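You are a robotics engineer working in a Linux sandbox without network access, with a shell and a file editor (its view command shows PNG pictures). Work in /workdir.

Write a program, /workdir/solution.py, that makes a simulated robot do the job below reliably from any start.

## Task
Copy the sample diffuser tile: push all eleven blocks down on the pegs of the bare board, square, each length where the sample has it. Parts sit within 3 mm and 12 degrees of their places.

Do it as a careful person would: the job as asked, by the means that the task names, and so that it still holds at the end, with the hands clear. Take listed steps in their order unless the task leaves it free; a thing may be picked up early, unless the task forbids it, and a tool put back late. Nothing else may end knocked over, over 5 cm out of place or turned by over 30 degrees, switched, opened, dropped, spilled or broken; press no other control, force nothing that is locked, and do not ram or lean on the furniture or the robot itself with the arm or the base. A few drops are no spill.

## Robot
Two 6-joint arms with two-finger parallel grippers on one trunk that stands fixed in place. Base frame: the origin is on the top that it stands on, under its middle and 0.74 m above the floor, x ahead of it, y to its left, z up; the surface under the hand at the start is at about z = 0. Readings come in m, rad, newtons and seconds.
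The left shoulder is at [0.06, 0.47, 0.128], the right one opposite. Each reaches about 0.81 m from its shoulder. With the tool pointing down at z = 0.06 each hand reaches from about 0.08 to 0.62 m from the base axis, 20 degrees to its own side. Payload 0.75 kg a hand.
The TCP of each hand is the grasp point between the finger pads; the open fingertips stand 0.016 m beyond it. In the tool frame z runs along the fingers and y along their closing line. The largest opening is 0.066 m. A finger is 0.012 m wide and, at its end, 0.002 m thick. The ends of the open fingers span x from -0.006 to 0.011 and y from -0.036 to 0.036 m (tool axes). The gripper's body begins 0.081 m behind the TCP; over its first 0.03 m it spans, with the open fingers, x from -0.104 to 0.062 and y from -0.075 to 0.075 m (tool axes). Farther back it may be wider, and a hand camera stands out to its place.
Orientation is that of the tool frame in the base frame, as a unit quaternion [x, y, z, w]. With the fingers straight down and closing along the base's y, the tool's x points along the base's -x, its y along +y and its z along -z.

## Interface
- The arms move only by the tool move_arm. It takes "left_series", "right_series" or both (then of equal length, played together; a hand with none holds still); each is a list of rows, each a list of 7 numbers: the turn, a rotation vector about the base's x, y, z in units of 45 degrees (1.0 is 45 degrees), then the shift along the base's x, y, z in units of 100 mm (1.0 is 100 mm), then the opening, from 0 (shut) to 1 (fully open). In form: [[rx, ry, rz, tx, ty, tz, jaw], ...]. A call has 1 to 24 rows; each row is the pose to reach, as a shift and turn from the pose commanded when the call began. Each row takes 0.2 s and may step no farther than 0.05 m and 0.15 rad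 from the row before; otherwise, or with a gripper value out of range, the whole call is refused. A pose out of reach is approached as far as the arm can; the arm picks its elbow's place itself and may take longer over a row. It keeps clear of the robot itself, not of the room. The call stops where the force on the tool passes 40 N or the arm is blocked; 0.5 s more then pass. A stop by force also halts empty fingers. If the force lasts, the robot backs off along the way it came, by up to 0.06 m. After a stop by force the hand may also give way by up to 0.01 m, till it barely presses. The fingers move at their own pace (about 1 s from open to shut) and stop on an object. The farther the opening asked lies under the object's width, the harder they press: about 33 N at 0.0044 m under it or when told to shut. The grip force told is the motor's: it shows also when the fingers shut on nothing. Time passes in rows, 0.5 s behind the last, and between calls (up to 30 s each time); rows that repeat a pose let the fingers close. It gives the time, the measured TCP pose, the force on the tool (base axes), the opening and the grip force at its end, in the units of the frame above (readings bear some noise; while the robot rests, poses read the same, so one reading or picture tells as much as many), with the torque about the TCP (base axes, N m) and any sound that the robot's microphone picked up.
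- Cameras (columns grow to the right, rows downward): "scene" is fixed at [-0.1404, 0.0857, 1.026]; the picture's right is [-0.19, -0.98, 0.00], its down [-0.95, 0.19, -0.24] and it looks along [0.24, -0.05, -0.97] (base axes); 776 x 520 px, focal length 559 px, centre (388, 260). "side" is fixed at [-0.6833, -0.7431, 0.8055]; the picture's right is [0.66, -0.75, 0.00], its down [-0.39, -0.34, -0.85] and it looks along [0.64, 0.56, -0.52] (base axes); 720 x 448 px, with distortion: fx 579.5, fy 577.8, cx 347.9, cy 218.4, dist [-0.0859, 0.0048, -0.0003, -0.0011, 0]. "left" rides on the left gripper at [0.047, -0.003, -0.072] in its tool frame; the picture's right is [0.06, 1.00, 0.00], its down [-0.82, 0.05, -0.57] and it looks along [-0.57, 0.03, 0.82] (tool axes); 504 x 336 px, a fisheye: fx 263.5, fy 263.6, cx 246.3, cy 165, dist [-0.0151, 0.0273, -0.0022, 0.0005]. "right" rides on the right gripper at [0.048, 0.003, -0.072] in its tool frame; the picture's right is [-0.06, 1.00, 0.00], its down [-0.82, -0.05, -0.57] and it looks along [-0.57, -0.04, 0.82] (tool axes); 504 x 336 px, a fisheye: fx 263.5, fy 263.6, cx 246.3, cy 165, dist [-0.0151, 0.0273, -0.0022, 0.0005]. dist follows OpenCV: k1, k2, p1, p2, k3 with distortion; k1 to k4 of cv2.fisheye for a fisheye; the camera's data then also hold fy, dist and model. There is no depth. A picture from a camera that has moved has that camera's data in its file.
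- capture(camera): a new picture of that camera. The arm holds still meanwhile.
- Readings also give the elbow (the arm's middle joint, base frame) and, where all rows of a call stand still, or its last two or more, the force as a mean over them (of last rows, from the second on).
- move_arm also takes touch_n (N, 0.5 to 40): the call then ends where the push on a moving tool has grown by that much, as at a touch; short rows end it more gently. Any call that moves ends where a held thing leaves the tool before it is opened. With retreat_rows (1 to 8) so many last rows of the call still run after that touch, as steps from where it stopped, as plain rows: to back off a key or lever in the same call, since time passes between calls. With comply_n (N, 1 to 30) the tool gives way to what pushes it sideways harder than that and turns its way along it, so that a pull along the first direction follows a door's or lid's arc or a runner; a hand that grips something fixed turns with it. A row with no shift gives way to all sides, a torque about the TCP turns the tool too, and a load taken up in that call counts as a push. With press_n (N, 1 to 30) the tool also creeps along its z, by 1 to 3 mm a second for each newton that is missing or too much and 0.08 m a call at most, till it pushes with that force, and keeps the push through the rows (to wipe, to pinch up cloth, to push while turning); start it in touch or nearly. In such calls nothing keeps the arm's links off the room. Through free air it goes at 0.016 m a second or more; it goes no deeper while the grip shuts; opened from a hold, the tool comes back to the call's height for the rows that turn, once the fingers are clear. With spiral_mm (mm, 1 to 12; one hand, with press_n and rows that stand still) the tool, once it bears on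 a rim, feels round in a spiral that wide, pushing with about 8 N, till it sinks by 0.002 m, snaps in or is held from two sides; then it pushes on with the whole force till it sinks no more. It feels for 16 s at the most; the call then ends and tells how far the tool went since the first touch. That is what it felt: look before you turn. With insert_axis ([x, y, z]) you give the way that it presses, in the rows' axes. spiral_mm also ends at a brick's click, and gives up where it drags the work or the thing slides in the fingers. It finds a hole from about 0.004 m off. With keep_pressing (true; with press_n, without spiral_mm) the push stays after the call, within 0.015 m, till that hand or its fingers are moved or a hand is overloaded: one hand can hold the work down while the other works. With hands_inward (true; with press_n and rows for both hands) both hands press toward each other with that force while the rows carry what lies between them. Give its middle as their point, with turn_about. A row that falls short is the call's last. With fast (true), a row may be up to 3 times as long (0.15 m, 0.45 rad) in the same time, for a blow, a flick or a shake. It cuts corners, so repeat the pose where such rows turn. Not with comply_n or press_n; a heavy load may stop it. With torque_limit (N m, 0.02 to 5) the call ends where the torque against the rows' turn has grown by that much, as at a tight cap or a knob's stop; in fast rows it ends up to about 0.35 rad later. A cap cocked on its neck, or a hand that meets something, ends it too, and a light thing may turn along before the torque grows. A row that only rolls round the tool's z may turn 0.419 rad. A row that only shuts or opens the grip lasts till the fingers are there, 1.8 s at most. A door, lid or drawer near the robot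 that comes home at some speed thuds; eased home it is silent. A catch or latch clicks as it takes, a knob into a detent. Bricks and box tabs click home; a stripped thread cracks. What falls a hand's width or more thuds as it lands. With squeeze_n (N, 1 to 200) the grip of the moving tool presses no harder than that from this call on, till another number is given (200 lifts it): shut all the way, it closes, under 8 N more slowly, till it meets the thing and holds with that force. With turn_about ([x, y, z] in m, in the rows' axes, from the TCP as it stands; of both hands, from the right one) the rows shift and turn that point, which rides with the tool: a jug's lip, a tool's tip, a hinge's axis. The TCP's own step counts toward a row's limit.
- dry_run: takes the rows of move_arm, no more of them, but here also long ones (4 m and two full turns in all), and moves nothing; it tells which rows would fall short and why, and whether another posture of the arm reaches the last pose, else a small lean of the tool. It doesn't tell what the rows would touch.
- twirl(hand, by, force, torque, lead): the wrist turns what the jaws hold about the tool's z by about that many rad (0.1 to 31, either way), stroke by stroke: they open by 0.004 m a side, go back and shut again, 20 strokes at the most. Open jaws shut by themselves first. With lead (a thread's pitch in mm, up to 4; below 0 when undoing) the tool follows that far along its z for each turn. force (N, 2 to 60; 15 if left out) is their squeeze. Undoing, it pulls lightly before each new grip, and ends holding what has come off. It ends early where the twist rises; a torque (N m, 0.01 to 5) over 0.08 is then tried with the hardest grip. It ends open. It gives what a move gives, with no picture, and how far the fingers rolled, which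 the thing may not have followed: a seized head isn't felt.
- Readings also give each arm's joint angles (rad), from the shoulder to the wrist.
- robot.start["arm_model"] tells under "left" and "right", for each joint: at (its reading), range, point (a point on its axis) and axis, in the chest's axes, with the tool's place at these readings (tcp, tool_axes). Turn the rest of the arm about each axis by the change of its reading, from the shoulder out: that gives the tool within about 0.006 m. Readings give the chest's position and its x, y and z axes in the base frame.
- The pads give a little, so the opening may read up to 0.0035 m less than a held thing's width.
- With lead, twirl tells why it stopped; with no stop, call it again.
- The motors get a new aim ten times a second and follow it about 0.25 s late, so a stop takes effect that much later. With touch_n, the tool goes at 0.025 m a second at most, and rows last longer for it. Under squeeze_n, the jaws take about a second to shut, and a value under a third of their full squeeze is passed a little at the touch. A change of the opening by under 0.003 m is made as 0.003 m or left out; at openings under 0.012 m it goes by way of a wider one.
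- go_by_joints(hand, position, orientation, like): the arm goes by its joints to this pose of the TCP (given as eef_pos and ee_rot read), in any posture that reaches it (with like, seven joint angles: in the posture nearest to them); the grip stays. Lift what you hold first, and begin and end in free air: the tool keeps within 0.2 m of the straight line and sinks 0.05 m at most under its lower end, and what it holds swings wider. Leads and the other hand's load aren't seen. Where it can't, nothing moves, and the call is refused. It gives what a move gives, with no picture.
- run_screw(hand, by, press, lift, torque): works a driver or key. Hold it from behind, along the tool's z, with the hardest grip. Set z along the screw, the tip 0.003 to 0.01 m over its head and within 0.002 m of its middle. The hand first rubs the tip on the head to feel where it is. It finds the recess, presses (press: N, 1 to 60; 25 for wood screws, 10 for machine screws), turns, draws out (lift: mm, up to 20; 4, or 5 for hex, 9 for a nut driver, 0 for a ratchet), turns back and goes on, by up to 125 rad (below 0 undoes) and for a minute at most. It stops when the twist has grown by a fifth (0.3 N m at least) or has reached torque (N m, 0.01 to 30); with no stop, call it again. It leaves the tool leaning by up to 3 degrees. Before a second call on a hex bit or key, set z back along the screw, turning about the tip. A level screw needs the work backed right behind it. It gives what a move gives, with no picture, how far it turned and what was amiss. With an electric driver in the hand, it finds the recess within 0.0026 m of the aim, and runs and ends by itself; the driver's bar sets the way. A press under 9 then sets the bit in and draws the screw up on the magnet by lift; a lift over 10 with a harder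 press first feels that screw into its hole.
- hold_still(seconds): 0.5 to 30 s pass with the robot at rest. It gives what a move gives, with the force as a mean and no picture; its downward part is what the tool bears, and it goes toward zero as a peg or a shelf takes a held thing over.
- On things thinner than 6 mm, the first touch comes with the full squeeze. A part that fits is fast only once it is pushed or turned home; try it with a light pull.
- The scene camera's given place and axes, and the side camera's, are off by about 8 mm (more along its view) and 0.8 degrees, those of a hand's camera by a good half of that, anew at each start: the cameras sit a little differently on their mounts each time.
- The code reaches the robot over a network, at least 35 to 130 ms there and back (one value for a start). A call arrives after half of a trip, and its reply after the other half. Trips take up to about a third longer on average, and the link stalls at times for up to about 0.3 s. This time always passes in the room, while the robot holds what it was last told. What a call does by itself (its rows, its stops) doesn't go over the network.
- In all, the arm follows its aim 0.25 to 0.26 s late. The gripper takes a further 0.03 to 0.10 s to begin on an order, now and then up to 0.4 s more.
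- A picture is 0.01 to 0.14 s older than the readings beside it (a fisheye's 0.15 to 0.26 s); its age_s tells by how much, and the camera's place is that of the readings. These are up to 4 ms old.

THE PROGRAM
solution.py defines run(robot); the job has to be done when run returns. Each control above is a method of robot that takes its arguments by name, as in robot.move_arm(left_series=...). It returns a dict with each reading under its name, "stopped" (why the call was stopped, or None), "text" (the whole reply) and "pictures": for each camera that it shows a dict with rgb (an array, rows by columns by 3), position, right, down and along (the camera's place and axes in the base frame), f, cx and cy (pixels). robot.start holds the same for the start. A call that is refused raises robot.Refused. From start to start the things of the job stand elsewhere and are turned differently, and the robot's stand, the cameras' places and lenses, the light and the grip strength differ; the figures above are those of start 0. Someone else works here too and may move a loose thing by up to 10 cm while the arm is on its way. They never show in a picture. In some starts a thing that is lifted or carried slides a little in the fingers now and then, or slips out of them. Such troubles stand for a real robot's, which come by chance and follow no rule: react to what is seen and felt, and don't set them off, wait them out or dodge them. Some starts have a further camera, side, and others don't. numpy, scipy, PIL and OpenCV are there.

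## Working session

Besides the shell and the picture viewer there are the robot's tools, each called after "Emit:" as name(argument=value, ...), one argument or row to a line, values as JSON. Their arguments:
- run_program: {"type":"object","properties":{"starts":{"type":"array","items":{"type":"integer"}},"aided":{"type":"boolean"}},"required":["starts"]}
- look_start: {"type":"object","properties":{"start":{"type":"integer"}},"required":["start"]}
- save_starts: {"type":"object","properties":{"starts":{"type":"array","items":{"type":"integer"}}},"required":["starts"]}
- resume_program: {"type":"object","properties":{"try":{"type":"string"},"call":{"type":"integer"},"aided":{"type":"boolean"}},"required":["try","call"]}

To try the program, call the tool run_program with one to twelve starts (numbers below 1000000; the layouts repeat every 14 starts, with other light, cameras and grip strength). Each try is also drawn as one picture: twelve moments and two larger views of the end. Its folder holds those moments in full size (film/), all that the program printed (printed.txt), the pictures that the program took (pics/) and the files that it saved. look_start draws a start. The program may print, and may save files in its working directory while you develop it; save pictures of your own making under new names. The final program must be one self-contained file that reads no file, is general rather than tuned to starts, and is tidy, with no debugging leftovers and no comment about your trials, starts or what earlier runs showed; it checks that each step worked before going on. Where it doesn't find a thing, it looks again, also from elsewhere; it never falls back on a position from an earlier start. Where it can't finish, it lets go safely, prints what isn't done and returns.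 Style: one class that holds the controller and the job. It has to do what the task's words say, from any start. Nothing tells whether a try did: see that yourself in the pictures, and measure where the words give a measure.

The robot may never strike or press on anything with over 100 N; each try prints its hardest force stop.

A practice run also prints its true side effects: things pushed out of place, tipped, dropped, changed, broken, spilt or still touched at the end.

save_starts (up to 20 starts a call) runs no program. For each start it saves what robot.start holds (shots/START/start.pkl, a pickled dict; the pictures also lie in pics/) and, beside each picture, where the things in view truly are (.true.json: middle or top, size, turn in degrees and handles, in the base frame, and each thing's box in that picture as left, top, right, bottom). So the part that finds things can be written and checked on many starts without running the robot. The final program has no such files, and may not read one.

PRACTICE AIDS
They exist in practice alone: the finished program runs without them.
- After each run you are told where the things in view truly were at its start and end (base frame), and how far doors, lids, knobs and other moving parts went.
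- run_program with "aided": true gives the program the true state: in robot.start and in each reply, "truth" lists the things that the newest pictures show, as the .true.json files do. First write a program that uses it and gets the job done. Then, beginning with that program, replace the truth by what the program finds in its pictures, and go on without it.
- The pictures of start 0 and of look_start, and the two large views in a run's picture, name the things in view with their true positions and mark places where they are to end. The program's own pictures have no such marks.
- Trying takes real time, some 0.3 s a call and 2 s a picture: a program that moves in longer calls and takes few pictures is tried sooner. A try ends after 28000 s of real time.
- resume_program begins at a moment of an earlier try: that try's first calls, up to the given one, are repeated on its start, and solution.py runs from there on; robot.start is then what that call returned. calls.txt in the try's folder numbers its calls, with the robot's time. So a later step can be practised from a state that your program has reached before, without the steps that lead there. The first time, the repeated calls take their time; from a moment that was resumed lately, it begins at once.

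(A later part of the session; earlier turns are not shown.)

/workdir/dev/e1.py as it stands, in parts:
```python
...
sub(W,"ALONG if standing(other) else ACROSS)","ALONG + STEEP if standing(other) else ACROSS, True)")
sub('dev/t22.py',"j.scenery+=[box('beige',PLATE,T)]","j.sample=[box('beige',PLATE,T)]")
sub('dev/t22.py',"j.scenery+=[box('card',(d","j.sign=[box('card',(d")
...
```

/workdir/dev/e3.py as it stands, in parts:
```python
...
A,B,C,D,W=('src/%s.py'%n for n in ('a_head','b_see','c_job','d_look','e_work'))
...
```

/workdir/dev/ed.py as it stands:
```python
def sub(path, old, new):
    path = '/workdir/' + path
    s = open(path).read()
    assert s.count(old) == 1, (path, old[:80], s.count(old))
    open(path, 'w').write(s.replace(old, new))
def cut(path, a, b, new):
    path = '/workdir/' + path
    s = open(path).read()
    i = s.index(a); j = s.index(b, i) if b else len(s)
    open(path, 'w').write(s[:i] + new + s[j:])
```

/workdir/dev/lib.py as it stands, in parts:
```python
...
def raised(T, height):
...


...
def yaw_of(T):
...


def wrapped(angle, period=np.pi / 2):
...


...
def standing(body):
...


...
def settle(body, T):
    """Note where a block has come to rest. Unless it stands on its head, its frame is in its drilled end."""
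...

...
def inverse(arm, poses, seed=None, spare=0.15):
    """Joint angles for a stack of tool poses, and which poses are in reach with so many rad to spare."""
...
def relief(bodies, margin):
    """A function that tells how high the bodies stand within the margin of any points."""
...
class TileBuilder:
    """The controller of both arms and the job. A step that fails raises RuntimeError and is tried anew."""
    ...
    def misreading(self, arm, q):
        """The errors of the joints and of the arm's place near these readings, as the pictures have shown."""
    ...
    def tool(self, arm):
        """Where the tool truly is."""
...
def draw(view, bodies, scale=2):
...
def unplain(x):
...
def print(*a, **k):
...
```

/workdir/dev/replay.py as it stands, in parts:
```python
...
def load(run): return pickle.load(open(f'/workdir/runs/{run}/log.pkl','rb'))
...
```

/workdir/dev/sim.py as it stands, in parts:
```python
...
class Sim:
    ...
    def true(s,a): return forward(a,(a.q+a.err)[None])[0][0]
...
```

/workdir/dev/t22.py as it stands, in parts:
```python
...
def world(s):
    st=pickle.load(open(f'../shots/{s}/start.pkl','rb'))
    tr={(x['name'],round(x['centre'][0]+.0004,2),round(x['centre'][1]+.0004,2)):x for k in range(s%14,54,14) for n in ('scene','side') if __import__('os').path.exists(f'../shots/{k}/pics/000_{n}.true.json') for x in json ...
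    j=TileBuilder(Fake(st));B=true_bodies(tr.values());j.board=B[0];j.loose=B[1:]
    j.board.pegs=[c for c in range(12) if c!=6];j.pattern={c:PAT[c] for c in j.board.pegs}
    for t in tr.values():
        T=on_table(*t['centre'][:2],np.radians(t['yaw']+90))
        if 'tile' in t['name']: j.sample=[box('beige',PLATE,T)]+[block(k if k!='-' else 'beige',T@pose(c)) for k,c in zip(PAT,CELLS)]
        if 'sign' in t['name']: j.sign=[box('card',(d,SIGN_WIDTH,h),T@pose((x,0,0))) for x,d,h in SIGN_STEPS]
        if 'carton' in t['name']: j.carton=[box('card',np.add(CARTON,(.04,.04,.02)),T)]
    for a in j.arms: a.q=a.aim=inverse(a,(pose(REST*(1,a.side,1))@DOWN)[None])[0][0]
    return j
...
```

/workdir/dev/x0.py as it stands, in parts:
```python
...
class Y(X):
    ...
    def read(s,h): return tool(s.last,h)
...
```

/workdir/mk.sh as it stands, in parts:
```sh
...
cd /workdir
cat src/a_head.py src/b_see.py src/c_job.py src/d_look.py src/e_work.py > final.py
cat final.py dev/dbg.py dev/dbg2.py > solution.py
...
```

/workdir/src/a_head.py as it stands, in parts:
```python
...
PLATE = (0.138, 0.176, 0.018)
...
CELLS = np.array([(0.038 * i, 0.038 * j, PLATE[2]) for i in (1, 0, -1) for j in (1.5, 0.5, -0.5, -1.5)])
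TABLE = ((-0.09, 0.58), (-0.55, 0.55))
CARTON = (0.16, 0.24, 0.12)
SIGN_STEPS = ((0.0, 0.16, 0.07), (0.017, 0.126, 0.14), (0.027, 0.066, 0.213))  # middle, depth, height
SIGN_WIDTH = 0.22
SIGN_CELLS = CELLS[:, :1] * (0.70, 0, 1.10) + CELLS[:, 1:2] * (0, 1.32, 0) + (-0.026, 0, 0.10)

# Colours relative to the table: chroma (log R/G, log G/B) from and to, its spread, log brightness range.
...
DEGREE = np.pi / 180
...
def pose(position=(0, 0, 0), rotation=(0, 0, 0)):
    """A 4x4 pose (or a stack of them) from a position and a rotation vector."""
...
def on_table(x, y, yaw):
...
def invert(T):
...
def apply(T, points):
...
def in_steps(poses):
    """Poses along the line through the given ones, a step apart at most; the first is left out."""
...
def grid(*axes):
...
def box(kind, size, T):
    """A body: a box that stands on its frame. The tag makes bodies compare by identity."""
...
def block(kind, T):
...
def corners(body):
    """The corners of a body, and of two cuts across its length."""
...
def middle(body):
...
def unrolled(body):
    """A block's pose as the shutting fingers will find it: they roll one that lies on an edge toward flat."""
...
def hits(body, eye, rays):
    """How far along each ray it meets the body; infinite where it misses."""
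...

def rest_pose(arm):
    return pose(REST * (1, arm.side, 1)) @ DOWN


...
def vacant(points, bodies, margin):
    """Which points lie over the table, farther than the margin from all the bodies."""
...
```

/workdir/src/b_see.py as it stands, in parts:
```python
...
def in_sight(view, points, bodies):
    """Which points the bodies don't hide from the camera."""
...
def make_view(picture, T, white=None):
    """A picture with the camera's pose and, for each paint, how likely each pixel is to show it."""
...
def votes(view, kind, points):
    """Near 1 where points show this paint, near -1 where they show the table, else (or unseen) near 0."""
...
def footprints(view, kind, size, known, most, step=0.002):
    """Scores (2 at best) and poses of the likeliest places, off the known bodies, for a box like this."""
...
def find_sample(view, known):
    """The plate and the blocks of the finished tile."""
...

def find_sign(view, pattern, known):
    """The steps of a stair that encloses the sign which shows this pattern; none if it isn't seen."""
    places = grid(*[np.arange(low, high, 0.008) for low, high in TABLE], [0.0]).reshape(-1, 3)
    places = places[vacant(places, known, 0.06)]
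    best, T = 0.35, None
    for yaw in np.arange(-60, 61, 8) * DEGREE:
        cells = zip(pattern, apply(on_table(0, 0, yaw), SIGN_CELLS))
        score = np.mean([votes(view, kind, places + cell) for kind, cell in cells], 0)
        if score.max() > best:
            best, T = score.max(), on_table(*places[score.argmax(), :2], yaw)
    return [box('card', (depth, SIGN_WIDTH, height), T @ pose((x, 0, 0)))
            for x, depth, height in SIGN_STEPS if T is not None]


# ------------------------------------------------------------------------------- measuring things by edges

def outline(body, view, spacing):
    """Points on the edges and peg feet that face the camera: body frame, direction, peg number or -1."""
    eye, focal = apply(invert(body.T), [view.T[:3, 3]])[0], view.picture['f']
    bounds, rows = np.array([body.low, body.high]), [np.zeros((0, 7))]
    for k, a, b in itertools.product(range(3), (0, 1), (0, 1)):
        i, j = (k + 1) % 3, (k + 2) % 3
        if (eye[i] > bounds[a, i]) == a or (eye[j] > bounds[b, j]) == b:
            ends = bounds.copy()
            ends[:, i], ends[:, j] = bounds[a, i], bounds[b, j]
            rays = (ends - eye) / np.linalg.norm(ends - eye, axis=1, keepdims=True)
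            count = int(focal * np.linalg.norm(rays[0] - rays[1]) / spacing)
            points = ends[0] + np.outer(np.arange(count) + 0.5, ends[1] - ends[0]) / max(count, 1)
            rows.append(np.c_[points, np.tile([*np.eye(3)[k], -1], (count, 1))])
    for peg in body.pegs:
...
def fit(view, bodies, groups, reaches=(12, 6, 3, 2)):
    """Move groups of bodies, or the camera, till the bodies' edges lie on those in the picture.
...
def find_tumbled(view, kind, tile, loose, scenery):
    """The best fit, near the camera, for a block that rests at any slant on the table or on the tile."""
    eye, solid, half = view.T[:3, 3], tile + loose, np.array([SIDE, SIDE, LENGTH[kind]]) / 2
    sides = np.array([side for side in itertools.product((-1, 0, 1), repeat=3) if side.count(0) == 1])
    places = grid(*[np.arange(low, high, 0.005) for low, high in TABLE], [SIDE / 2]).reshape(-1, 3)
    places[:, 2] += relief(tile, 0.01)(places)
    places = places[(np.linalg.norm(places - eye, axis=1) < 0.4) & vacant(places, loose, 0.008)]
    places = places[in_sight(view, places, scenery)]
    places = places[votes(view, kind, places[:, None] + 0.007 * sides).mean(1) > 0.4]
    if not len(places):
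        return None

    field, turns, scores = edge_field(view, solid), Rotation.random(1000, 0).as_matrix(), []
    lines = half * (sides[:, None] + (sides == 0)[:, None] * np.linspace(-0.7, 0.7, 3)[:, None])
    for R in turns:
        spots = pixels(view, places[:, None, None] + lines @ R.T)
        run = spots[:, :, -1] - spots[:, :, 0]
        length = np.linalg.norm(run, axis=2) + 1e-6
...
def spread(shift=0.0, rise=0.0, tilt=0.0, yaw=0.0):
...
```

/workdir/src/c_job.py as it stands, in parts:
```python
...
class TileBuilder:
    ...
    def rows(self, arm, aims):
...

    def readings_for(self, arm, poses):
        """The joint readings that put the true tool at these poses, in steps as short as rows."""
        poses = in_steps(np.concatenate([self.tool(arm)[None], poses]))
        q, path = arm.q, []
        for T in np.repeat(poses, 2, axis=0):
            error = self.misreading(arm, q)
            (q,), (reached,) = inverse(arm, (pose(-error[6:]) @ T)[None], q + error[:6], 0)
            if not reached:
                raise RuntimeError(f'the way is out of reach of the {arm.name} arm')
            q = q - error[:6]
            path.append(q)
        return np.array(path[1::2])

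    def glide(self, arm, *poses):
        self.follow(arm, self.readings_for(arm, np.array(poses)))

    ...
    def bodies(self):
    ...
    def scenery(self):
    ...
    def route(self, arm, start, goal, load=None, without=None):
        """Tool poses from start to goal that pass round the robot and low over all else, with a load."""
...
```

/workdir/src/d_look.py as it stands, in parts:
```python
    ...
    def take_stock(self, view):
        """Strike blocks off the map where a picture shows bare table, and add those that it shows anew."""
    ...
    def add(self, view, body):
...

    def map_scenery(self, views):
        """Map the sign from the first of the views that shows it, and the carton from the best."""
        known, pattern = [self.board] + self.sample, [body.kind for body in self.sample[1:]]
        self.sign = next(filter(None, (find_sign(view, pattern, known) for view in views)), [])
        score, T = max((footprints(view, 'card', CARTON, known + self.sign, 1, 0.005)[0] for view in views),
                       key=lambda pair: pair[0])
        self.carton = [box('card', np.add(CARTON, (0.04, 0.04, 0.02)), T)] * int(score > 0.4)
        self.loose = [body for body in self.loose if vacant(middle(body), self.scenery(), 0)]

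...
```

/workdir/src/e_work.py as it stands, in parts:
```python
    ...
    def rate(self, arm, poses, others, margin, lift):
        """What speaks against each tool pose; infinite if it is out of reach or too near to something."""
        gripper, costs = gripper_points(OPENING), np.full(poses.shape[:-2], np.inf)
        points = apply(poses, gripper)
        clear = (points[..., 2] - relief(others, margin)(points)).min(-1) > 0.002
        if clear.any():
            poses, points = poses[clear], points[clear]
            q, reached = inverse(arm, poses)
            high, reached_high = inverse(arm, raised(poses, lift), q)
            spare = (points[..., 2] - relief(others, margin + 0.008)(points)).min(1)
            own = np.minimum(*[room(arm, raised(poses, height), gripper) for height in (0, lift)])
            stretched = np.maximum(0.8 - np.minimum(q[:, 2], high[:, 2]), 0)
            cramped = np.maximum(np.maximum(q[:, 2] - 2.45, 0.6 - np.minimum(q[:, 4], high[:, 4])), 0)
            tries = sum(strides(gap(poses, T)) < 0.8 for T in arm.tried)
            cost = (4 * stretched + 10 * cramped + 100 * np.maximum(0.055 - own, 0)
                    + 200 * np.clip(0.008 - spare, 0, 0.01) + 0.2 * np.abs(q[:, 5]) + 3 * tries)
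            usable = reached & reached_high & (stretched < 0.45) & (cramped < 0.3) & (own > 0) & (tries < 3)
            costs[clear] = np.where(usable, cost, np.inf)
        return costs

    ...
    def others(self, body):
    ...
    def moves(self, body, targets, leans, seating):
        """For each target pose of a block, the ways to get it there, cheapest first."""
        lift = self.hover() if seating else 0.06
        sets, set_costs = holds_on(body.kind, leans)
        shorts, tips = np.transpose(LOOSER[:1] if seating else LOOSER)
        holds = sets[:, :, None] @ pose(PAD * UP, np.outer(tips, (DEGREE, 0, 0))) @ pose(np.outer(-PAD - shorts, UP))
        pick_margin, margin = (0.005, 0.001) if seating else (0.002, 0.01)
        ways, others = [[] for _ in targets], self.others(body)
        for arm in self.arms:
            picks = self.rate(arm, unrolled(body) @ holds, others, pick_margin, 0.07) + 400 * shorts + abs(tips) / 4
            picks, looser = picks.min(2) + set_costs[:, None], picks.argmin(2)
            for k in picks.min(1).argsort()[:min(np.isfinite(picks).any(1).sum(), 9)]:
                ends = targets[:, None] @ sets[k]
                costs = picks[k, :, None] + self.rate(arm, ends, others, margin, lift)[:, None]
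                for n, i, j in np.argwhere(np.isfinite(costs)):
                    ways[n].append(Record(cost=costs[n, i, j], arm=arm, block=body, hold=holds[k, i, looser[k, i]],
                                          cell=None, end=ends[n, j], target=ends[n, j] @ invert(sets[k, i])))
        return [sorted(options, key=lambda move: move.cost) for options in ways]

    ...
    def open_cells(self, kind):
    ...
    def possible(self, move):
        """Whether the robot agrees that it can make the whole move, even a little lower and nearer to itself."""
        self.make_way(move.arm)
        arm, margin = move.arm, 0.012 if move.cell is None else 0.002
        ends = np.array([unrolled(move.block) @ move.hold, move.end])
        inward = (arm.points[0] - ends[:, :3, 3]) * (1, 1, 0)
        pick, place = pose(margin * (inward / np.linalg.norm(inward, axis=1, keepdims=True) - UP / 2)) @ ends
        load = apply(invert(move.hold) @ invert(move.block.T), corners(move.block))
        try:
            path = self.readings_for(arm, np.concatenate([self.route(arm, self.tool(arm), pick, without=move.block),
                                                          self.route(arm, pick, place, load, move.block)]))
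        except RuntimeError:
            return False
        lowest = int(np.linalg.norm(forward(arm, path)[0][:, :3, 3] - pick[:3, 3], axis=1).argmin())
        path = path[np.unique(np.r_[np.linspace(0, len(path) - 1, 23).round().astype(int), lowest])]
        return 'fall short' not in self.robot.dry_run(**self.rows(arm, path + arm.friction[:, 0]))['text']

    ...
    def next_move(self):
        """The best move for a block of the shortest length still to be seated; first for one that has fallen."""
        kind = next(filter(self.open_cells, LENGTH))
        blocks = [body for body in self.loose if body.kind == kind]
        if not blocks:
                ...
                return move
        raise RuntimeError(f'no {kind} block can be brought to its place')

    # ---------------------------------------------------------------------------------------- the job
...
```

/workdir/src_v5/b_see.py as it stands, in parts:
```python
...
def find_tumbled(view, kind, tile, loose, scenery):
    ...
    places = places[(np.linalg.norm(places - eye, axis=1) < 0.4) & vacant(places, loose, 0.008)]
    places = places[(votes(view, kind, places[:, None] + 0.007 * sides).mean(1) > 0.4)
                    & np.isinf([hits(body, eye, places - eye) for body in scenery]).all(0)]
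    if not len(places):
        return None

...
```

View /workdir/tmp/m.jpg

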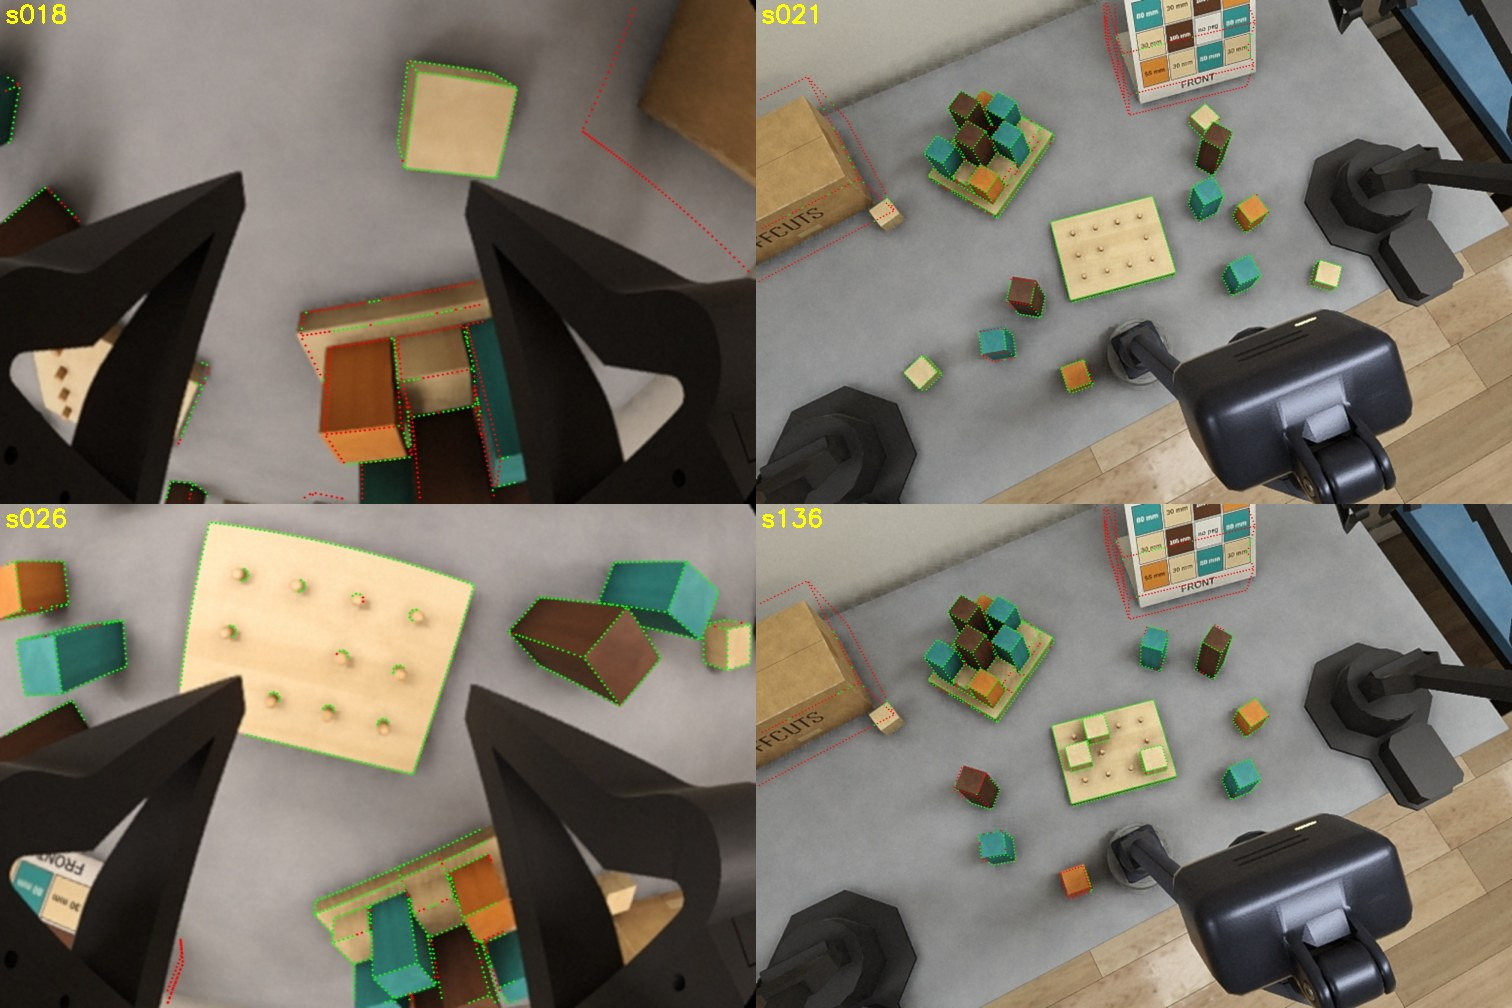

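```bash
cd /workdir/dev; cat > t71.py <<'EOF'
from replay import *
import json
def truth(s):
    out={}
    for k in range(s%14,54,14):
        for n in ('scene','side'):
            p=f'../shots/{k}/pics/000_{n}.true.json'
            if os.path.exists(p):
                for x in json.load(open(p))['things']: out[x['name']]=x
    return out
if __name__=='__main__':
  builtins.print({k:v['size'] for k,v in truth(0).items()}, {tuple(truth(s)[n]['size']) for s in range(14) for n in ('sample sign','offcuts carton')})
  for p in sorted(glob.glob('/workdir/runs/03[013]_*')):
    run=os.path.basename(p); D=load(run); t=truth(int(run.split('start')[1]))
    st=[unplain(D['states'][n]) for n in sorted(D['states']) if D['states'][n]['pattern']][0]
    off=st['board'].T[:2,3]-t['pegged diffuser board']['centre'][:2]; out=[]
    for key,name in (('carton','offcuts carton'),('sign','sample sign'),('sample','sample diffuser tile')):
        if st[key]:
            T=st[key][0].T; out.append('%s %s %.0f'%(key,((T[:2,3]-off-t[name]['centre'][:2])*1e3).round(),np.degrees(wrapped(yaw_of(T)-np.radians(t[name]['yaw'])))))
    builtins.print(run,(off*1e3).round(),*out)
EOF
python3 t71.py
```

```text
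{'pegged diffuser board': [0.176, 0.138, 0.03], 'medium diffuser block': [0.036, 0.036, 0.055], 'short diffuser block': [0.036, 0.036, 0.03], 'long diffuser block': [0.036, 0.036, 0.08], 'extra long diffuser block': [0.036, 0.036, 0.105], 'sample diffuser tile': [0.176, 0.138, 0.123], 'sample sign': [0.22, 0.153, 0.213], 'offcuts carton': [0.24, 0.16, 0.12]} {(0.22, 0.153, 0.213), (0.24, 0.16, 0.12)}
030_start54 [3. 7.] carton [-3. -5.] 3 sign [-7.  6.] 6 sample [4. 1.] 1
030_start55 [ 5. -2.] carton [  0. -11.] 3 sign [ -2. -11.] -5 sample [ 0. -1.] -1
030_start56 [-3. -1.] carton [ -2. -12.] -1 sign [-8. 19.] 6 sample [-4. -4.] -1
030_start57 [4. 0.] carton [-9. -8.] -1 sign [-9. 12.] 3 sample [-1. -2.] -0
030_start58 [11.  0.] carton [ 4. -3.] 3 sign [ -7. -17.] 1 sample [-3. -1.] -0
030_start59 [ 8. -3.] carton [-3. -5.] 3 sign [13. 14.] -1 sample [3. 0.] -0
030_start60 [1. 2.] carton [-11. -10.] -1 sign [-13.  22.] -1 sample [-6. -3.] -0
030_start61 [1. 6.] carton [-6. -9.] -1 sign [5. 1.] 1 sample [-1.  0.] 0
030_start62 [3. 1.] carton [-3. -4.] -1 sign [ -7. -11.] -14 sample [-5. -5.] -1
030_start63 [6. 0.] carton [ 9. -3.] 3 sign [ 3. 16.] -3 sample [6. 1.] 0
030_start64 [ 2. -2.] carton [-7. -1.] 3 sign [10. 18.] -2 sample [-0.  2.] -0
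030_start65 [3. 7.] carton [ 7. -0.] -1 sign [ 7. -0.] -4 sample [-1. -2.] -1
031_start0 [-3. -1.] carton [-2. -2.] -1 sign [ -8. -13.] -2 sample [1. 0.] 0
031_start1 [4. 1.] carton [ 1. -4.] -1 sign [-9. 11.] 3 sample [-2.  2.] 1
031_start2 [12. -0.] carton [-7. -8.] 3 sign [  0. -17.] 1 sample [-2.  0.] 0
031_start3 [10. -3.] carton [-5. -5.] -1 sign [19. 14.] -1 sample [-1.  2.] 0
031_start4 [1. 2.] carton [ -1. -10.] -1 sign [-21.  14.] -1 sample [-3. -3.] -1
031_start5 [1. 6.] carton [-6. -4.] -1 sign [ 5. -7.] 1 sample [-4. -0.] 0
031_start6 [3. 2.] carton [-3.  0.] -1 sign [17. 12.] 2 sample [-2.  2.] 0
031_start7 [6. 0.] carton [-1. -3.] 3 sign [  3. -16.] -3 sample [-2. -0.] 1
031_start8 [ 3. -2.] carton [-8. -6.] -1 sign [  1. -14.] -2 sample [-5.  2.] -0
031_start9 [3. 7.] carton [-3. -0.] -1 sign [-9. -0.] -4 sample [ 1. -0.] -0
033_start0 [-2. -2.] carton [-3. -1.] -1 sign [ -9. -12.] -2 sample [1. 0.] 0
033_start17 [ 9. -3.] carton [6. 0.] -1 sign [ -4. -18.] -9 sample [ 0. -1.] -1
033_start2 [12. -0.] carton [-7. -8.] 3 sign [  0. -17.] 1 sample [-2.  0.] 0
033_start21 [7. 1.] carton [-2. -4.] -1 sign [-14.  23.] -3 sample [ 0. -3.] -0
033_start23 [4. 7.] carton [  1. -10.] -1 sign [ 14. -24.] -4 sample [-0. -2.] -1
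033_start3 [ 9. -3.] carton [ -4. -10.] -1 sign [ -4. -18.] -1 sample [-1.  2.] 0
```

```bash
cd /workdir/dev; tail -22 ../runs/033_start2/trace.txt | head -7 | cut -c1-200; cat > t68.py <<'EOF'
from replay import *
D=load('033_start2')
for n in range(47,len(D['log'])):
    nm,kw,r=D['log'][n]
    builtins.print(n,nm,{k:(len(v) if isinstance(v,list) else v) for k,v in kw.items()},r.get('right_joint angles'),r.get('right_eef_pos'))
j=TileBuilder.__new__(TileBuilder); vars(j).update(unplain(D['end'])); a=j.arms[1]
builtins.print(j.misreading(a,a.q)*1e3, j.tool(a)[:3,3], a.sightings[-1])
for h in (0,.02,.035,.05,.08): builtins.print(h,inverse(a,raised(j.tool(a),h)[None],spare=0))
EOF
python3 t68.py
```

```text
== move right beige [  90.68 -258.98] cell 9 cost 5.2 pitch 0 tip 0 0.6s
42 r m 0.96/428 b0.83 E [-7.2  8.1  2.8  3.1  1.6 -4. ] pick err [ 0.34 -0.72 70.4  -0.77  0.29  0.12] seen 0.99 hole -0.00 F [ 0. -1.  1.] 0.1s
44 r m 0.96/456 b0.00 E [-6.2  8.7  2.9  3.4  1.4 -4.3] pick err [-0.23 -0.15 29.37 -0.09  0.16  0.07] seen 0.99 hole -0.02 F [-0. -0.  0.] 0.1s
46 r m 0.96/472 b0.00 E [-5.7  8.4  2.   3.3  1.3 -4.6] pick err [ 0.46 -0.47 -0.5  -0.18  0.02 -0.19] seen 0.99 hole -0.02 F [1. 1. 1.] 0.1s
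47 gripped 0.0354 29.4
shift [-11.35  35.47   0.     0.     0.    10.8 ]
49 r m 0.31/371 b0.11 E [-4.2  8.4  4.4  3.3  2.  -2.8] off [-0.45  1.64] z 61.9 tilt 0.3 yaw -0.2 | held 0.94 foot [ 0.38 -0.03 24.83] F [-0. -5. -1.] 0.2s
47 move_arm {'right_series': 3} [1.428, -0.188, 0.0, 2.541, -0.045, 0.843, 1.456] [0.0959, -0.2687, 0.0229]
48 move_arm {'right_series': 17} [1.478, 0.852, 0.0, 0.656, -0.04, 1.695, 0.958] [0.119, 0.079, 0.1001]
49 capture {'camera': 'right'} None None
50 capture {'camera': 'scene'} None None
[ -9.13  -7.72  -6.89  41.31 -38.72  43.94  -2.03  -1.01  -1.5 ] [0.12 0.09 0.1 ] (array([ 1.43, -0.19,  2.54, -0.04,  0.85,  1.46]), array([-0.01, -0.02, -0.  ,  0.05, -0.03,  0.04, -0.  , -0.  , -0.  ]))
0 (array([[1.47, 0.83, 0.67, 0.  , 1.64, 1.01]]), array([ True]))
0.02 (array([[1.47, 0.85, 0.57, 0.  , 1.72, 1.01]]), array([ True]))
0.035 (array([[1.47, 0.88, 0.47, 0.  , 1.8 , 1.01]]), array([ True]))
0.05 (array([[1.47, 0.96, 0.25, 0.  , 1.93, 1.01]]), array([ True]))
0.08 (array([[1.47, 0.8 , 0.5 , 0.  , 1.85, 1.01]]), array([False]))
```

```bash
cd /workdir; cat > tmp/e.py <<'EOF'
import sys; sys.path.insert(0,'/workdir/dev')
from ed import *
p='src/c_job.py'
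cut(p, '    def readings_for(self', '    def glide(', '''    def readings_for(self, arm, poses, give=0.06):
        """The joint readings that put the true tool at these poses, in steps as short as rows.

        A pose that would stretch the arm too far is drawn toward the shoulder, by so much at most.
        """
        q, path = arm.q, []
        for T in np.repeat(in_steps(np.concatenate([self.tool(arm)[None], poses])), 2, axis=0):
            error = self.misreading(arm, q)
            for distance in np.arange(0, give, 0.004):
                joints, reached = inverse(arm, drawn_in(arm, pose([-error[6:]]) @ T, distance), q + error[:6], 0)
                if reached[0] and joints[0, 2] > 0.3:
                    break
            else:
                raise RuntimeError(f'the way is out of reach of the {arm.name} arm')
            q = joints[0] - error[:6]
            path.append(q)
        return np.array(path[1::2])

''')
sub('src/a_head.py', 'def rest_pose(arm):', '''def drawn_in(arm, poses, distance):
    """A stack of poses, moved level toward the arm's shoulder."""
    inward = (arm.points[0] - poses[:, :3, 3]) * (1, 1, 0)
    return pose(distance * inward / np.linalg.norm(inward, axis=1, keepdims=True)) @ poses


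def rest_pose(arm):''')
p='src/e_work.py'
cut(p, "        ends = np.array([unrolled(move.block) @ move.hold, move.end])", "        except RuntimeError:", '''        pick, place = raised(drawn_in(arm, np.array([unrolled(move.block) @ move.hold, move.end]), margin), -margin / 2)
        load = apply(invert(move.hold) @ invert(move.block.T), corners(move.block))
        ways = self.route(arm, self.tool(arm), pick, without=move.block), self.route(arm, pick, place, load, move.block)
        try:
            path = self.readings_for(arm, np.concatenate(ways), 0.01)
''')
p='src/b_see.py'
sub(p, '''    places = places[in_sight(view, places, scenery)]
    places = places[votes(view, kind, places[:, None] + 0.007 * sides).mean(1) > 0.4]
''', '''    places = places[(votes(view, kind, places[:, None] + 0.007 * sides).mean(1) > 0.4)
                    & np.isinf([hits(body, eye, places - eye) for body in scenery]).all(0)]
''')
cut(p, 'def find_sign(view', '# ------------------------------------------------------------------------------- measuring', '''def find_sign(view, pattern, known):
    """The steps of a stair that encloses the sign which shows this pattern; none if it isn't seen."""
    def best_of(places, yaws, patches):
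        scores = []
        for yaw in yaws:
            cells = zip(pattern, apply(on_table(0, 0, yaw), (CELLS[:, None, :2] + patches) @ SIGN_FACE + SIGN_MIDDLE))
            scores.append(np.mean([votes(view, kind, places[:, None] + cell) for kind, cell in cells], (0, 2)))
        turn, place = np.unravel_index(np.argmax(scores), np.shape(scores))
        return scores[turn][place], places[place], yaws[turn]

    places = grid(*[np.arange(low, high, 0.008) for low, high in TABLE], [0.0]).reshape(-1, 3)
    score, place, yaw = best_of(places[vacant(places, known, 0.06)], np.arange(-60, 61, 8) * DEGREE, np.zeros((1, 2)))
    steps, patches = np.arange(-0.036, 0.037, 0.003), grid(*[[-0.016, 0.016]] * 2).reshape(-1, 2)
    _, place, yaw = best_of(place + grid(steps, steps, [0]).reshape(-1, 3), yaw + np.arange(-20, 21, 2) * DEGREE, patches)
    return [box('card', (depth, SIGN_WIDTH, height), on_table(*place[:2], yaw) @ pose((x, 0, 0)))
            for x, depth, height in SIGN_STEPS if score > 0.35]


def find_carton(views, known):
    """A box that encloses the carton, closely if its edges are seen; none if no view shows it."""
    score, T, view = max(((*footprints(view, 'card', CARTON, known, 1, 0.005)[0], view) for view in views),
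                         key=lambda result: result[0])
    carton = box('beige', CARTON, T)
    fit(view, [carton], [([carton], middle(carton), spread(0.01, yaw=4))])
    T, pad = (carton.T, 0.006) if carton.seen > 0.6 and view is views[0] else (T, 0.02)
    return [box('card', np.add(CARTON, (2 * pad, 2 * pad, pad)), T)] * int(score > 0.4)


''')
sub('src/a_head.py', "SIGN_CELLS = CELLS[:, :1] * (0.70, 0, 1.10) + CELLS[:, 1:2] * (0, 1.32, 0) + (-0.026, 0, 0.10)\n",
 "SIGN_FACE, SIGN_MIDDLE = np.array([(0.70, 0, 1.10), (0, 1.32, 0)]), (-0.026, 0, 0.10)  # where it shows the cells\n")
p=[x for x in ('src/c_job.py','src/d_look.py') if 'def map_scenery' in open('/workdir/'+x).read()][0]
cut(p, "        score, T = max((footprints(view, 'card'", "        self.loose = [body for body in self.loose if vacant(middle(body), self.scenery(), 0)]", "        self.carton = find_carton(views, known + self.sign)\n")
EOF
python3 tmp/e.py && ./mk.sh; cd dev; cat > t72.py <<'EOF'
from t71 import *
def one(p):
    run=os.path.basename(p); D=load(run); t=truth(int(run.split('start')[1]))
    n=[i for i,(name,kw,r) in enumerate(D['log']) if name=='capture' and kw['camera']=='scene'][0]
    pic=D['log'][n][2]['pictures']['scene']
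    class F:
        start=D['log'][0][2]
    j=TileBuilder(F); v=make_view(pic,j.scene.T)
    score,T=footprints(v,'beige',PLATE,[],1,0.003)[0]
    j.board=box('beige',PLATE,T); fit(v,[j.board],[([j.board],middle(j.board),spread(0.005,yaw=5))])
    j.sample=find_sample(v,[j.board]); t0=time.time(); j.map_scenery([v]); t0=time.time()-t0; j.take_stock(v)
    off=j.board.T[:2,3]-t['pegged diffuser board']['centre'][:2]; out=[]
    for key,name in (('carton','offcuts carton'),('sign','sample sign')):
        if getattr(j,key):
            b=getattr(j,key)[0]; T=b.T; out.append('%s %s %.0f'%(key,((T[:2,3]-off-t[name]['centre'][:2])*1e3).round(),np.degrees(wrapped(yaw_of(T)-np.radians(t[name]['yaw']))))+' h%.0f'%(b.high[2]*1e3)*(key=='carton'))
    cv2.imwrite(f'../tmp/ov_{run}.jpg',draw(v,j.bodies()))
    return run,len(j.loose),*out,'%.1f'%t0
from multiprocessing import Pool
cv2.setNumThreads(1)
with Pool(2) as p:
    for r in p.imap(one,sorted(glob.glob('/workdir/runs/03[013]_*'))): builtins.print(*r)
EOF
python3 t72.py
```

```text
030_start54 10 carton [4. 5.] 0 h126 sign [ 4. -1.] 0 0.6
030_start55 11 carton [ 2. -4.] -1 h126 sign [ 1. -0.] -1 0.7
030_start56 11 carton [-3. -9.] -0 h126 sign [-7.  0.] 0 0.6
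030_start57 11 sign [-14.  20.] -1 0.6
030_start58 11 carton [-6. -3.] -0 h126 sign [-4.  4.] 1 0.6
030_start59 11 carton [4. 3.] 0 h126 sign [ 3. -3.] 1 0.6
030_start60 11 carton [-8. -9.] -0 h126 sign [-18.  21.] -1 0.6
030_start61 11 carton [-1. -0.] 0 h126 sign [0. 1.] 1 0.6
030_start62 11 carton [ -2. -12.] -0 h126 sign [-8.  4.] 0 0.6
030_start63 11 carton [9. 5.] -0 h126 sign [ 4. -4.] -1 0.6
030_start64 8 carton [-1.  2.] 0 h126 sign [-0.  2.] 0 0.6
030_start65 11 carton [ 3. -1.] -1 h126 sign [-4. -0.] 0 0.6
031_start0 10 carton [-3. -1.] 0 h126 sign [3. 1.] 0 0.6
031_start1 11 carton [-5.  2.] 0 h126 sign [-12.  25.] 1 0.6
031_start2 11 carton [-5. -1.] 0 h126 sign [1. 1.] 1 0.6
031_start3 11 carton [-6.  2.] 0 h126 sign [2. 2.] 1 0.6
031_start4 11 carton [-3. -8.] -1 h126 sign [-18.  21.] -1 0.6
031_start5 11 carton [-5. -2.] 0 h126 sign [-2.  5.] 1 0.6
031_start6 11 carton [-5.  0.] 0 h126 sign [1. 2.] 0 0.6
031_start7 10 carton [-4. -1.] 0 h126 sign [-0.  1.] -1 0.7
031_start8 11 carton [-9. -2.] 1 h126 sign [-1.  5.] 0 0.7
031_start9 11 carton [ 1. -3.] -0 h126 sign [ 1. -1.] 0 0.7
033_start0 10 carton [-3. -1.] 0 h126 sign [3. 1.] 0 0.7
033_start17 11 carton [ 2. -1.] -0 h126 sign [ 1. -0.] 1 0.6
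033_start2 11 carton [-5. -1.] 0 h126 sign [1. 1.] 1 0.6
033_start21 11 carton [ 7. -1.] -1 h126 sign [-4.  0.] -1 0.6
033_start23 11 carton [-1. -7.] 0 h126 sign [-1. -3.] 0 0.7
033_start3 11 carton [-6.  2.] 0 h126 sign [2. 2.] 1 0.7
```

```bash
cd /workdir/tmp; python3 -c "
import cv2,numpy as np
ims=[cv2.resize(cv2.imread(f'ov_{r}.jpg'),(776,520),interpolation=cv2.INTER_AREA) for r in ('030_start57','030_start60','031_start1','030_start62')]
cv2.imwrite('m.jpg',np.vstack([np.hstack(ims[:2]),np.hstack(ims[2:])]))"
```

```text
(no output)
```

View /workdir/tmp/m.jpg

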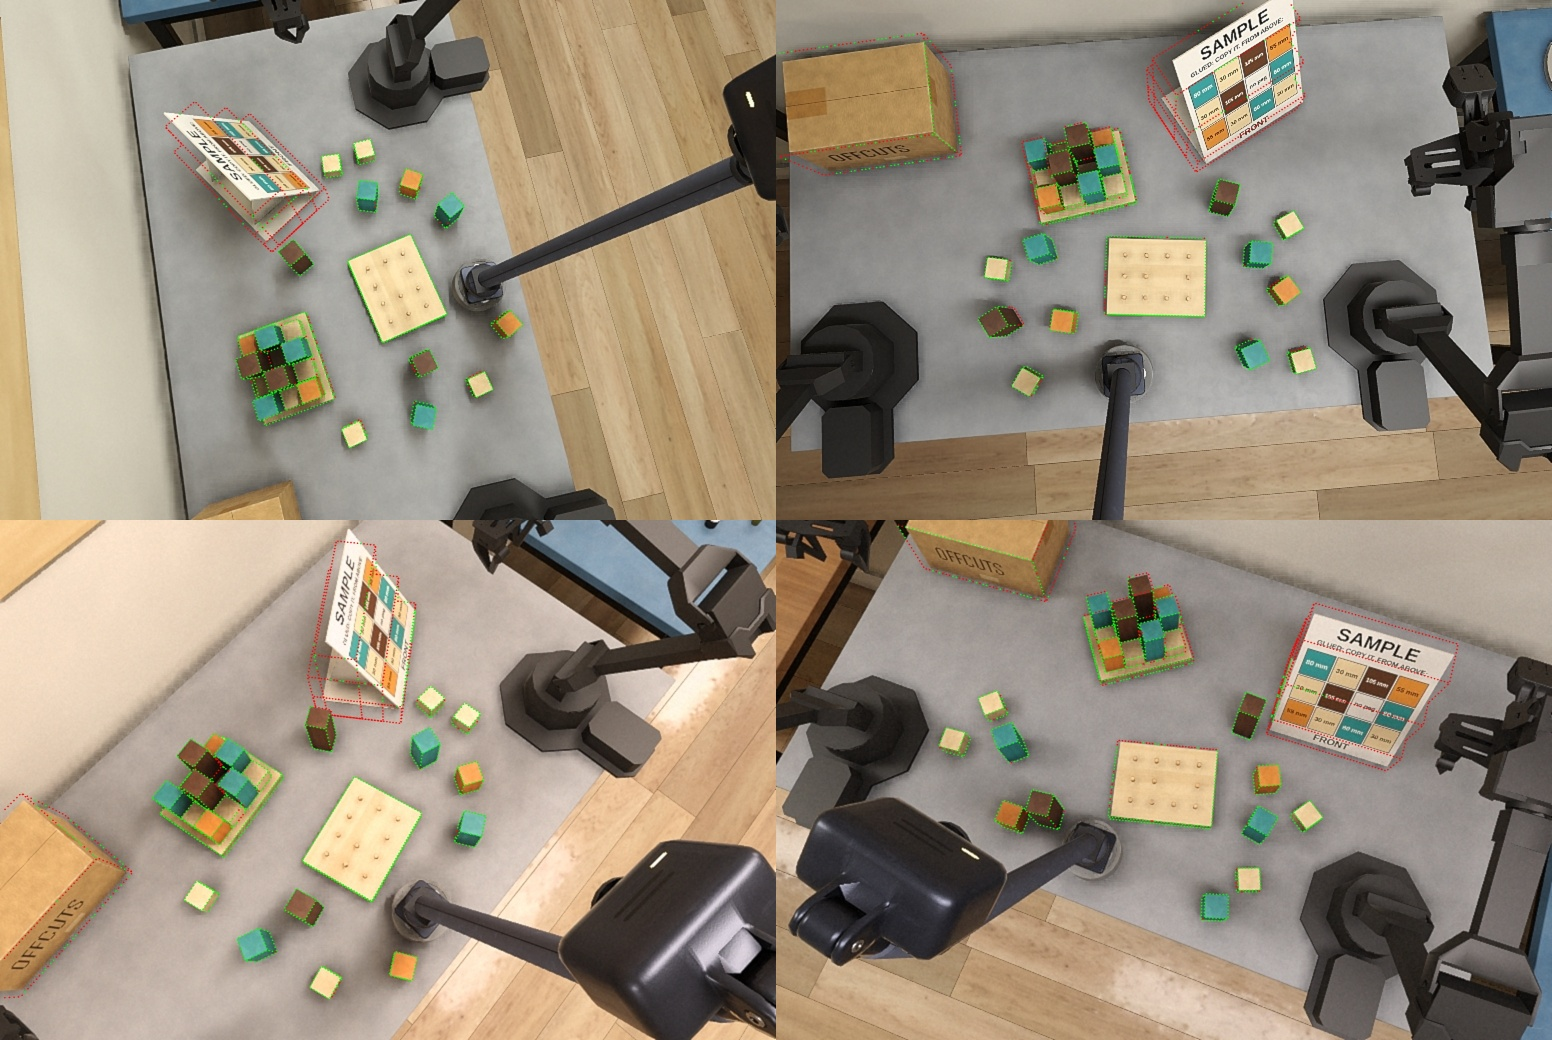

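```bash
cd /workdir; cat > tmp/e.py <<'EOF'
import sys; sys.path.insert(0,'/workdir/dev')
from ed import *
p='src/b_see.py'
sub(p, '''    steps, patches = np.arange(-0.036, 0.037, 0.003), grid(*[[-0.016, 0.016]] * 2).reshape(-1, 2)
    _, place, yaw = best_of(place + grid(steps, steps, [0]).reshape(-1, 3), yaw + np.arange(-20, 21, 2) * DEGREE, patches)
''', '''    steps, patches = np.arange(-0.036, 0.037, 0.003), grid(*[np.linspace(-0.015, 0.015, 4)] * 2).reshape(-1, 2)
    places, yaws = place + grid(steps, steps, [0]).reshape(-1, 3), yaw + np.arange(-20, 21, 2) * DEGREE
    _, place, yaw = best_of(places, yaws, patches)
''')
EOF
python3 tmp/e.py && ./mk.sh; cd dev; python3 t72.py | sed 's/carton.*sign/sign/' | paste - - - 
```

```text
030_start54 10 sign [ 4. -1.] 0 0.7	030_start55 11 sign [ 1. -0.] -1 0.7	030_start56 11 sign [-7.  0.] 0 0.7
030_start57 11 sign [-2.  2.] -1 0.7	030_start58 11 sign [-1.  4.] 1 0.8	030_start59 11 sign [ 3. -3.] -1 0.8
030_start60 11 sign [-9.  3.] -1 0.7	030_start61 11 sign [0. 1.] 1 0.7	030_start62 11 sign [-8.  4.] 0 0.8
030_start63 11 sign [ 4. -4.] -1 0.8	030_start64 8 sign [-0.  2.] 0 0.7	030_start65 11 sign [-4. -0.] 0 0.8
031_start0 10 sign [3. 1.] 0 0.8	031_start1 11 sign [3. 4.] 1 0.7	031_start2 11 sign [1. 1.] 1 0.7
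031_start3 11 sign [2. 2.] 1 0.8	031_start4 11 sign [-9.  3.] -1 0.7	031_start5 11 sign [-2.  5.] 1 0.8
031_start6 11 sign [1. 2.] 0 0.7	031_start7 10 sign [-0.  4.] 1 0.8	031_start8 11 sign [-1.  5.] 0 0.8
031_start9 11 sign [ 1. -1.] 0 0.7	033_start0 10 sign [3. 1.] 0 0.9	033_start17 11 sign [ 1. -0.] 1 0.8
033_start2 11 sign [1. 1.] 1 0.8	033_start21 11 sign [-4.  0.] -1 0.8	033_start23 11 sign [-1. -3.] 0 0.9
033_start3 11 sign [2. 2.] 1 0.8		
```

```bash
cd /workdir; cat > tmp/e.py <<'EOF'
import sys; sys.path.insert(0,'/workdir/dev')
from ed import *
p='src/e_work.py'
sub(p, '''            own = np.minimum(''', '''            near_card = (points[..., 2] < relief(self.sign + self.carton, 0.025)(points) - 1e-6).any(1)
            own = np.minimum(''')
sub(p, '''            cost = (4 * stretched + 10 * cramped + 100 * np.maximum(0.055 - own, 0)
''', '''            cost = (4 * stretched + 10 * cramped + 100 * np.maximum(0.055 - own, 0) + 4 * near_card
''')
sub(p, ''' - 1e-6).any(1)''', ''').any(1)''')
sub(p, '''        raise RuntimeError(f'no {kind} block can be brought to its place')
''', '''        self.loose = [body for body in self.loose if body not in blocks]  # to be looked for anew
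        raise RuntimeError(f'no {kind} block can be brought to its place')
''')
sub('dev/t22.py','(.04,.04,.02)','(.012,.012,.006)')
EOF
python3 tmp/e.py && ./mk.sh; cd dev; cat > t73.py <<'EOF'
from t22 import *
# someone moves a block by up to 10 cm, to near the scenery or the robot
def case(seed):
    rng=np.random.default_rng(seed); j=world(seed%14); j.make_way=lambda arm=None:None
    for k in range(rng.choice([0,0,0,1,2,3,4,5,6,7,8,9,10])):
        m=j.next_move(); m.block.T=m.target; j.loose.remove(m.block);j.seated[m.cell]=m.block;j.board.pegs.remove(m.cell)
    m=j.next_move(); b=m.block; a=b.T[:3,3].copy(); best=None
    for _ in range(12):
        r,w=rng.uniform(.03,.1),rng.uniform(0,6.3)
        b.T=on_table(a[0]+r*np.cos(w),a[1]+r*np.sin(w),rng.uniform(0,6.3))
        pts=apply(b.T,grid(*map(np.linspace,b.low,b.high,(3,3,2))).reshape(-1,3))
        if vacant(pts,j.others(b),0.004).all() and np.hypot(*pts[:,:2].T).min()>.045 and min(np.hypot(*(pts-x.points[0])[:,:2].T).min() for x in j.arms)>.1:
            best=b.T
            if not vacant(pts,j.scenery(),0.03).all() or np.hypot(*pts[:,:2].T).min()<.07 or min(np.hypot(*(pts-x.points[0])[:,:2].T).min() for x in j.arms)<.13: break
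    if best is None: return True,'%d none'%seed
    b.T=best
    txt='%d %s %s seated %d:'%(seed,b.kind,(middle(b)*1e3).round()[:2],len(j.seated)); t=time.time(); kind=b.kind; ok=False
    for step in range(12):
        try: m=j.next_move()
        except RuntimeError as e: txt+=' STUCK'; break
        tip=np.degrees(np.arccos(min(1,np.abs(m.hold[:2,1]).max())))
        txt+=' %s%s%s%.0f'%(m.arm.name[0],'' if m.block is b else '('+m.block.kind[:2]+')','S' if m.cell is not None else 'T' if standing(m.block)!=(m.target[2,2]>.7) else 'M',m.cost)+('t%.0f'%tip if tip>1 else '')
        settle(m.block,m.target)
        if m.cell is not None:
            j.loose.remove(m.block);j.seated[m.cell]=m.block;j.board.pegs.remove(m.cell)
            if not j.open_cells(kind): ok=True; break
    return ok,txt+' %.0fs'%(time.time()-t)
if __name__=='__main__':
    from multiprocessing import Pool
    cv2.setNumThreads(1)
    seeds=range(int(sys.argv[1]),int(sys.argv[2])) if sys.argv[1]!='-' else list(map(int,sys.argv[2:]))
    with Pool(2) as p:
        for ok,txt in p.imap_unordered(case,seeds): builtins.print('ok  ' if ok else 'FAIL',txt,flush=True)
EOF
timeout 570 python3 t73.py 0 200 > ../tmp/t73.txt; wc -l ../tmp/t73.txt; grep FAIL ../tmp/t73.txt; grep -c "M[0-9]" ../tmp/t73.txt; grep "M[0-9]" ../tmp/t73.txt | head -20
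```

```text
200 ../tmp/t73.txt
11
ok   9 beige [ 244. -249.] seated 3: rM5 rS5 2s
ok   21 beige [ 347. -296.] seated 1: r(be)S7 l(be)S7 rM16t24 rS4 3s
ok   24 beige [ 252. -358.] seated 2: r(be)S11 rM9 rS5 3s
ok   49 beige [379. 191.] seated 0: r(be)S5 r(be)S7 l(be)S7 lM9 lS4 4s
ok   55 brown [-54.  46.] seated 10: lM11 lS0 3s
ok   71 brown [ 398. -152.] seated 10: lM8 lS3 11s
ok   92 beige [ 237. -320.] seated 3: r(br)M0 rS11 3s
ok   95 beige [ 140. -377.] seated 3: rM11 rS5 2s
ok   102 beige [  58. -344.] seated 3: rM15t12 rS5 2s
ok   183 brown [ 303. -209.] seated 10: rM11 rS1 4s
ok   197 brown [ 377. -156.] seated 10: lM13 lS4 12s
```

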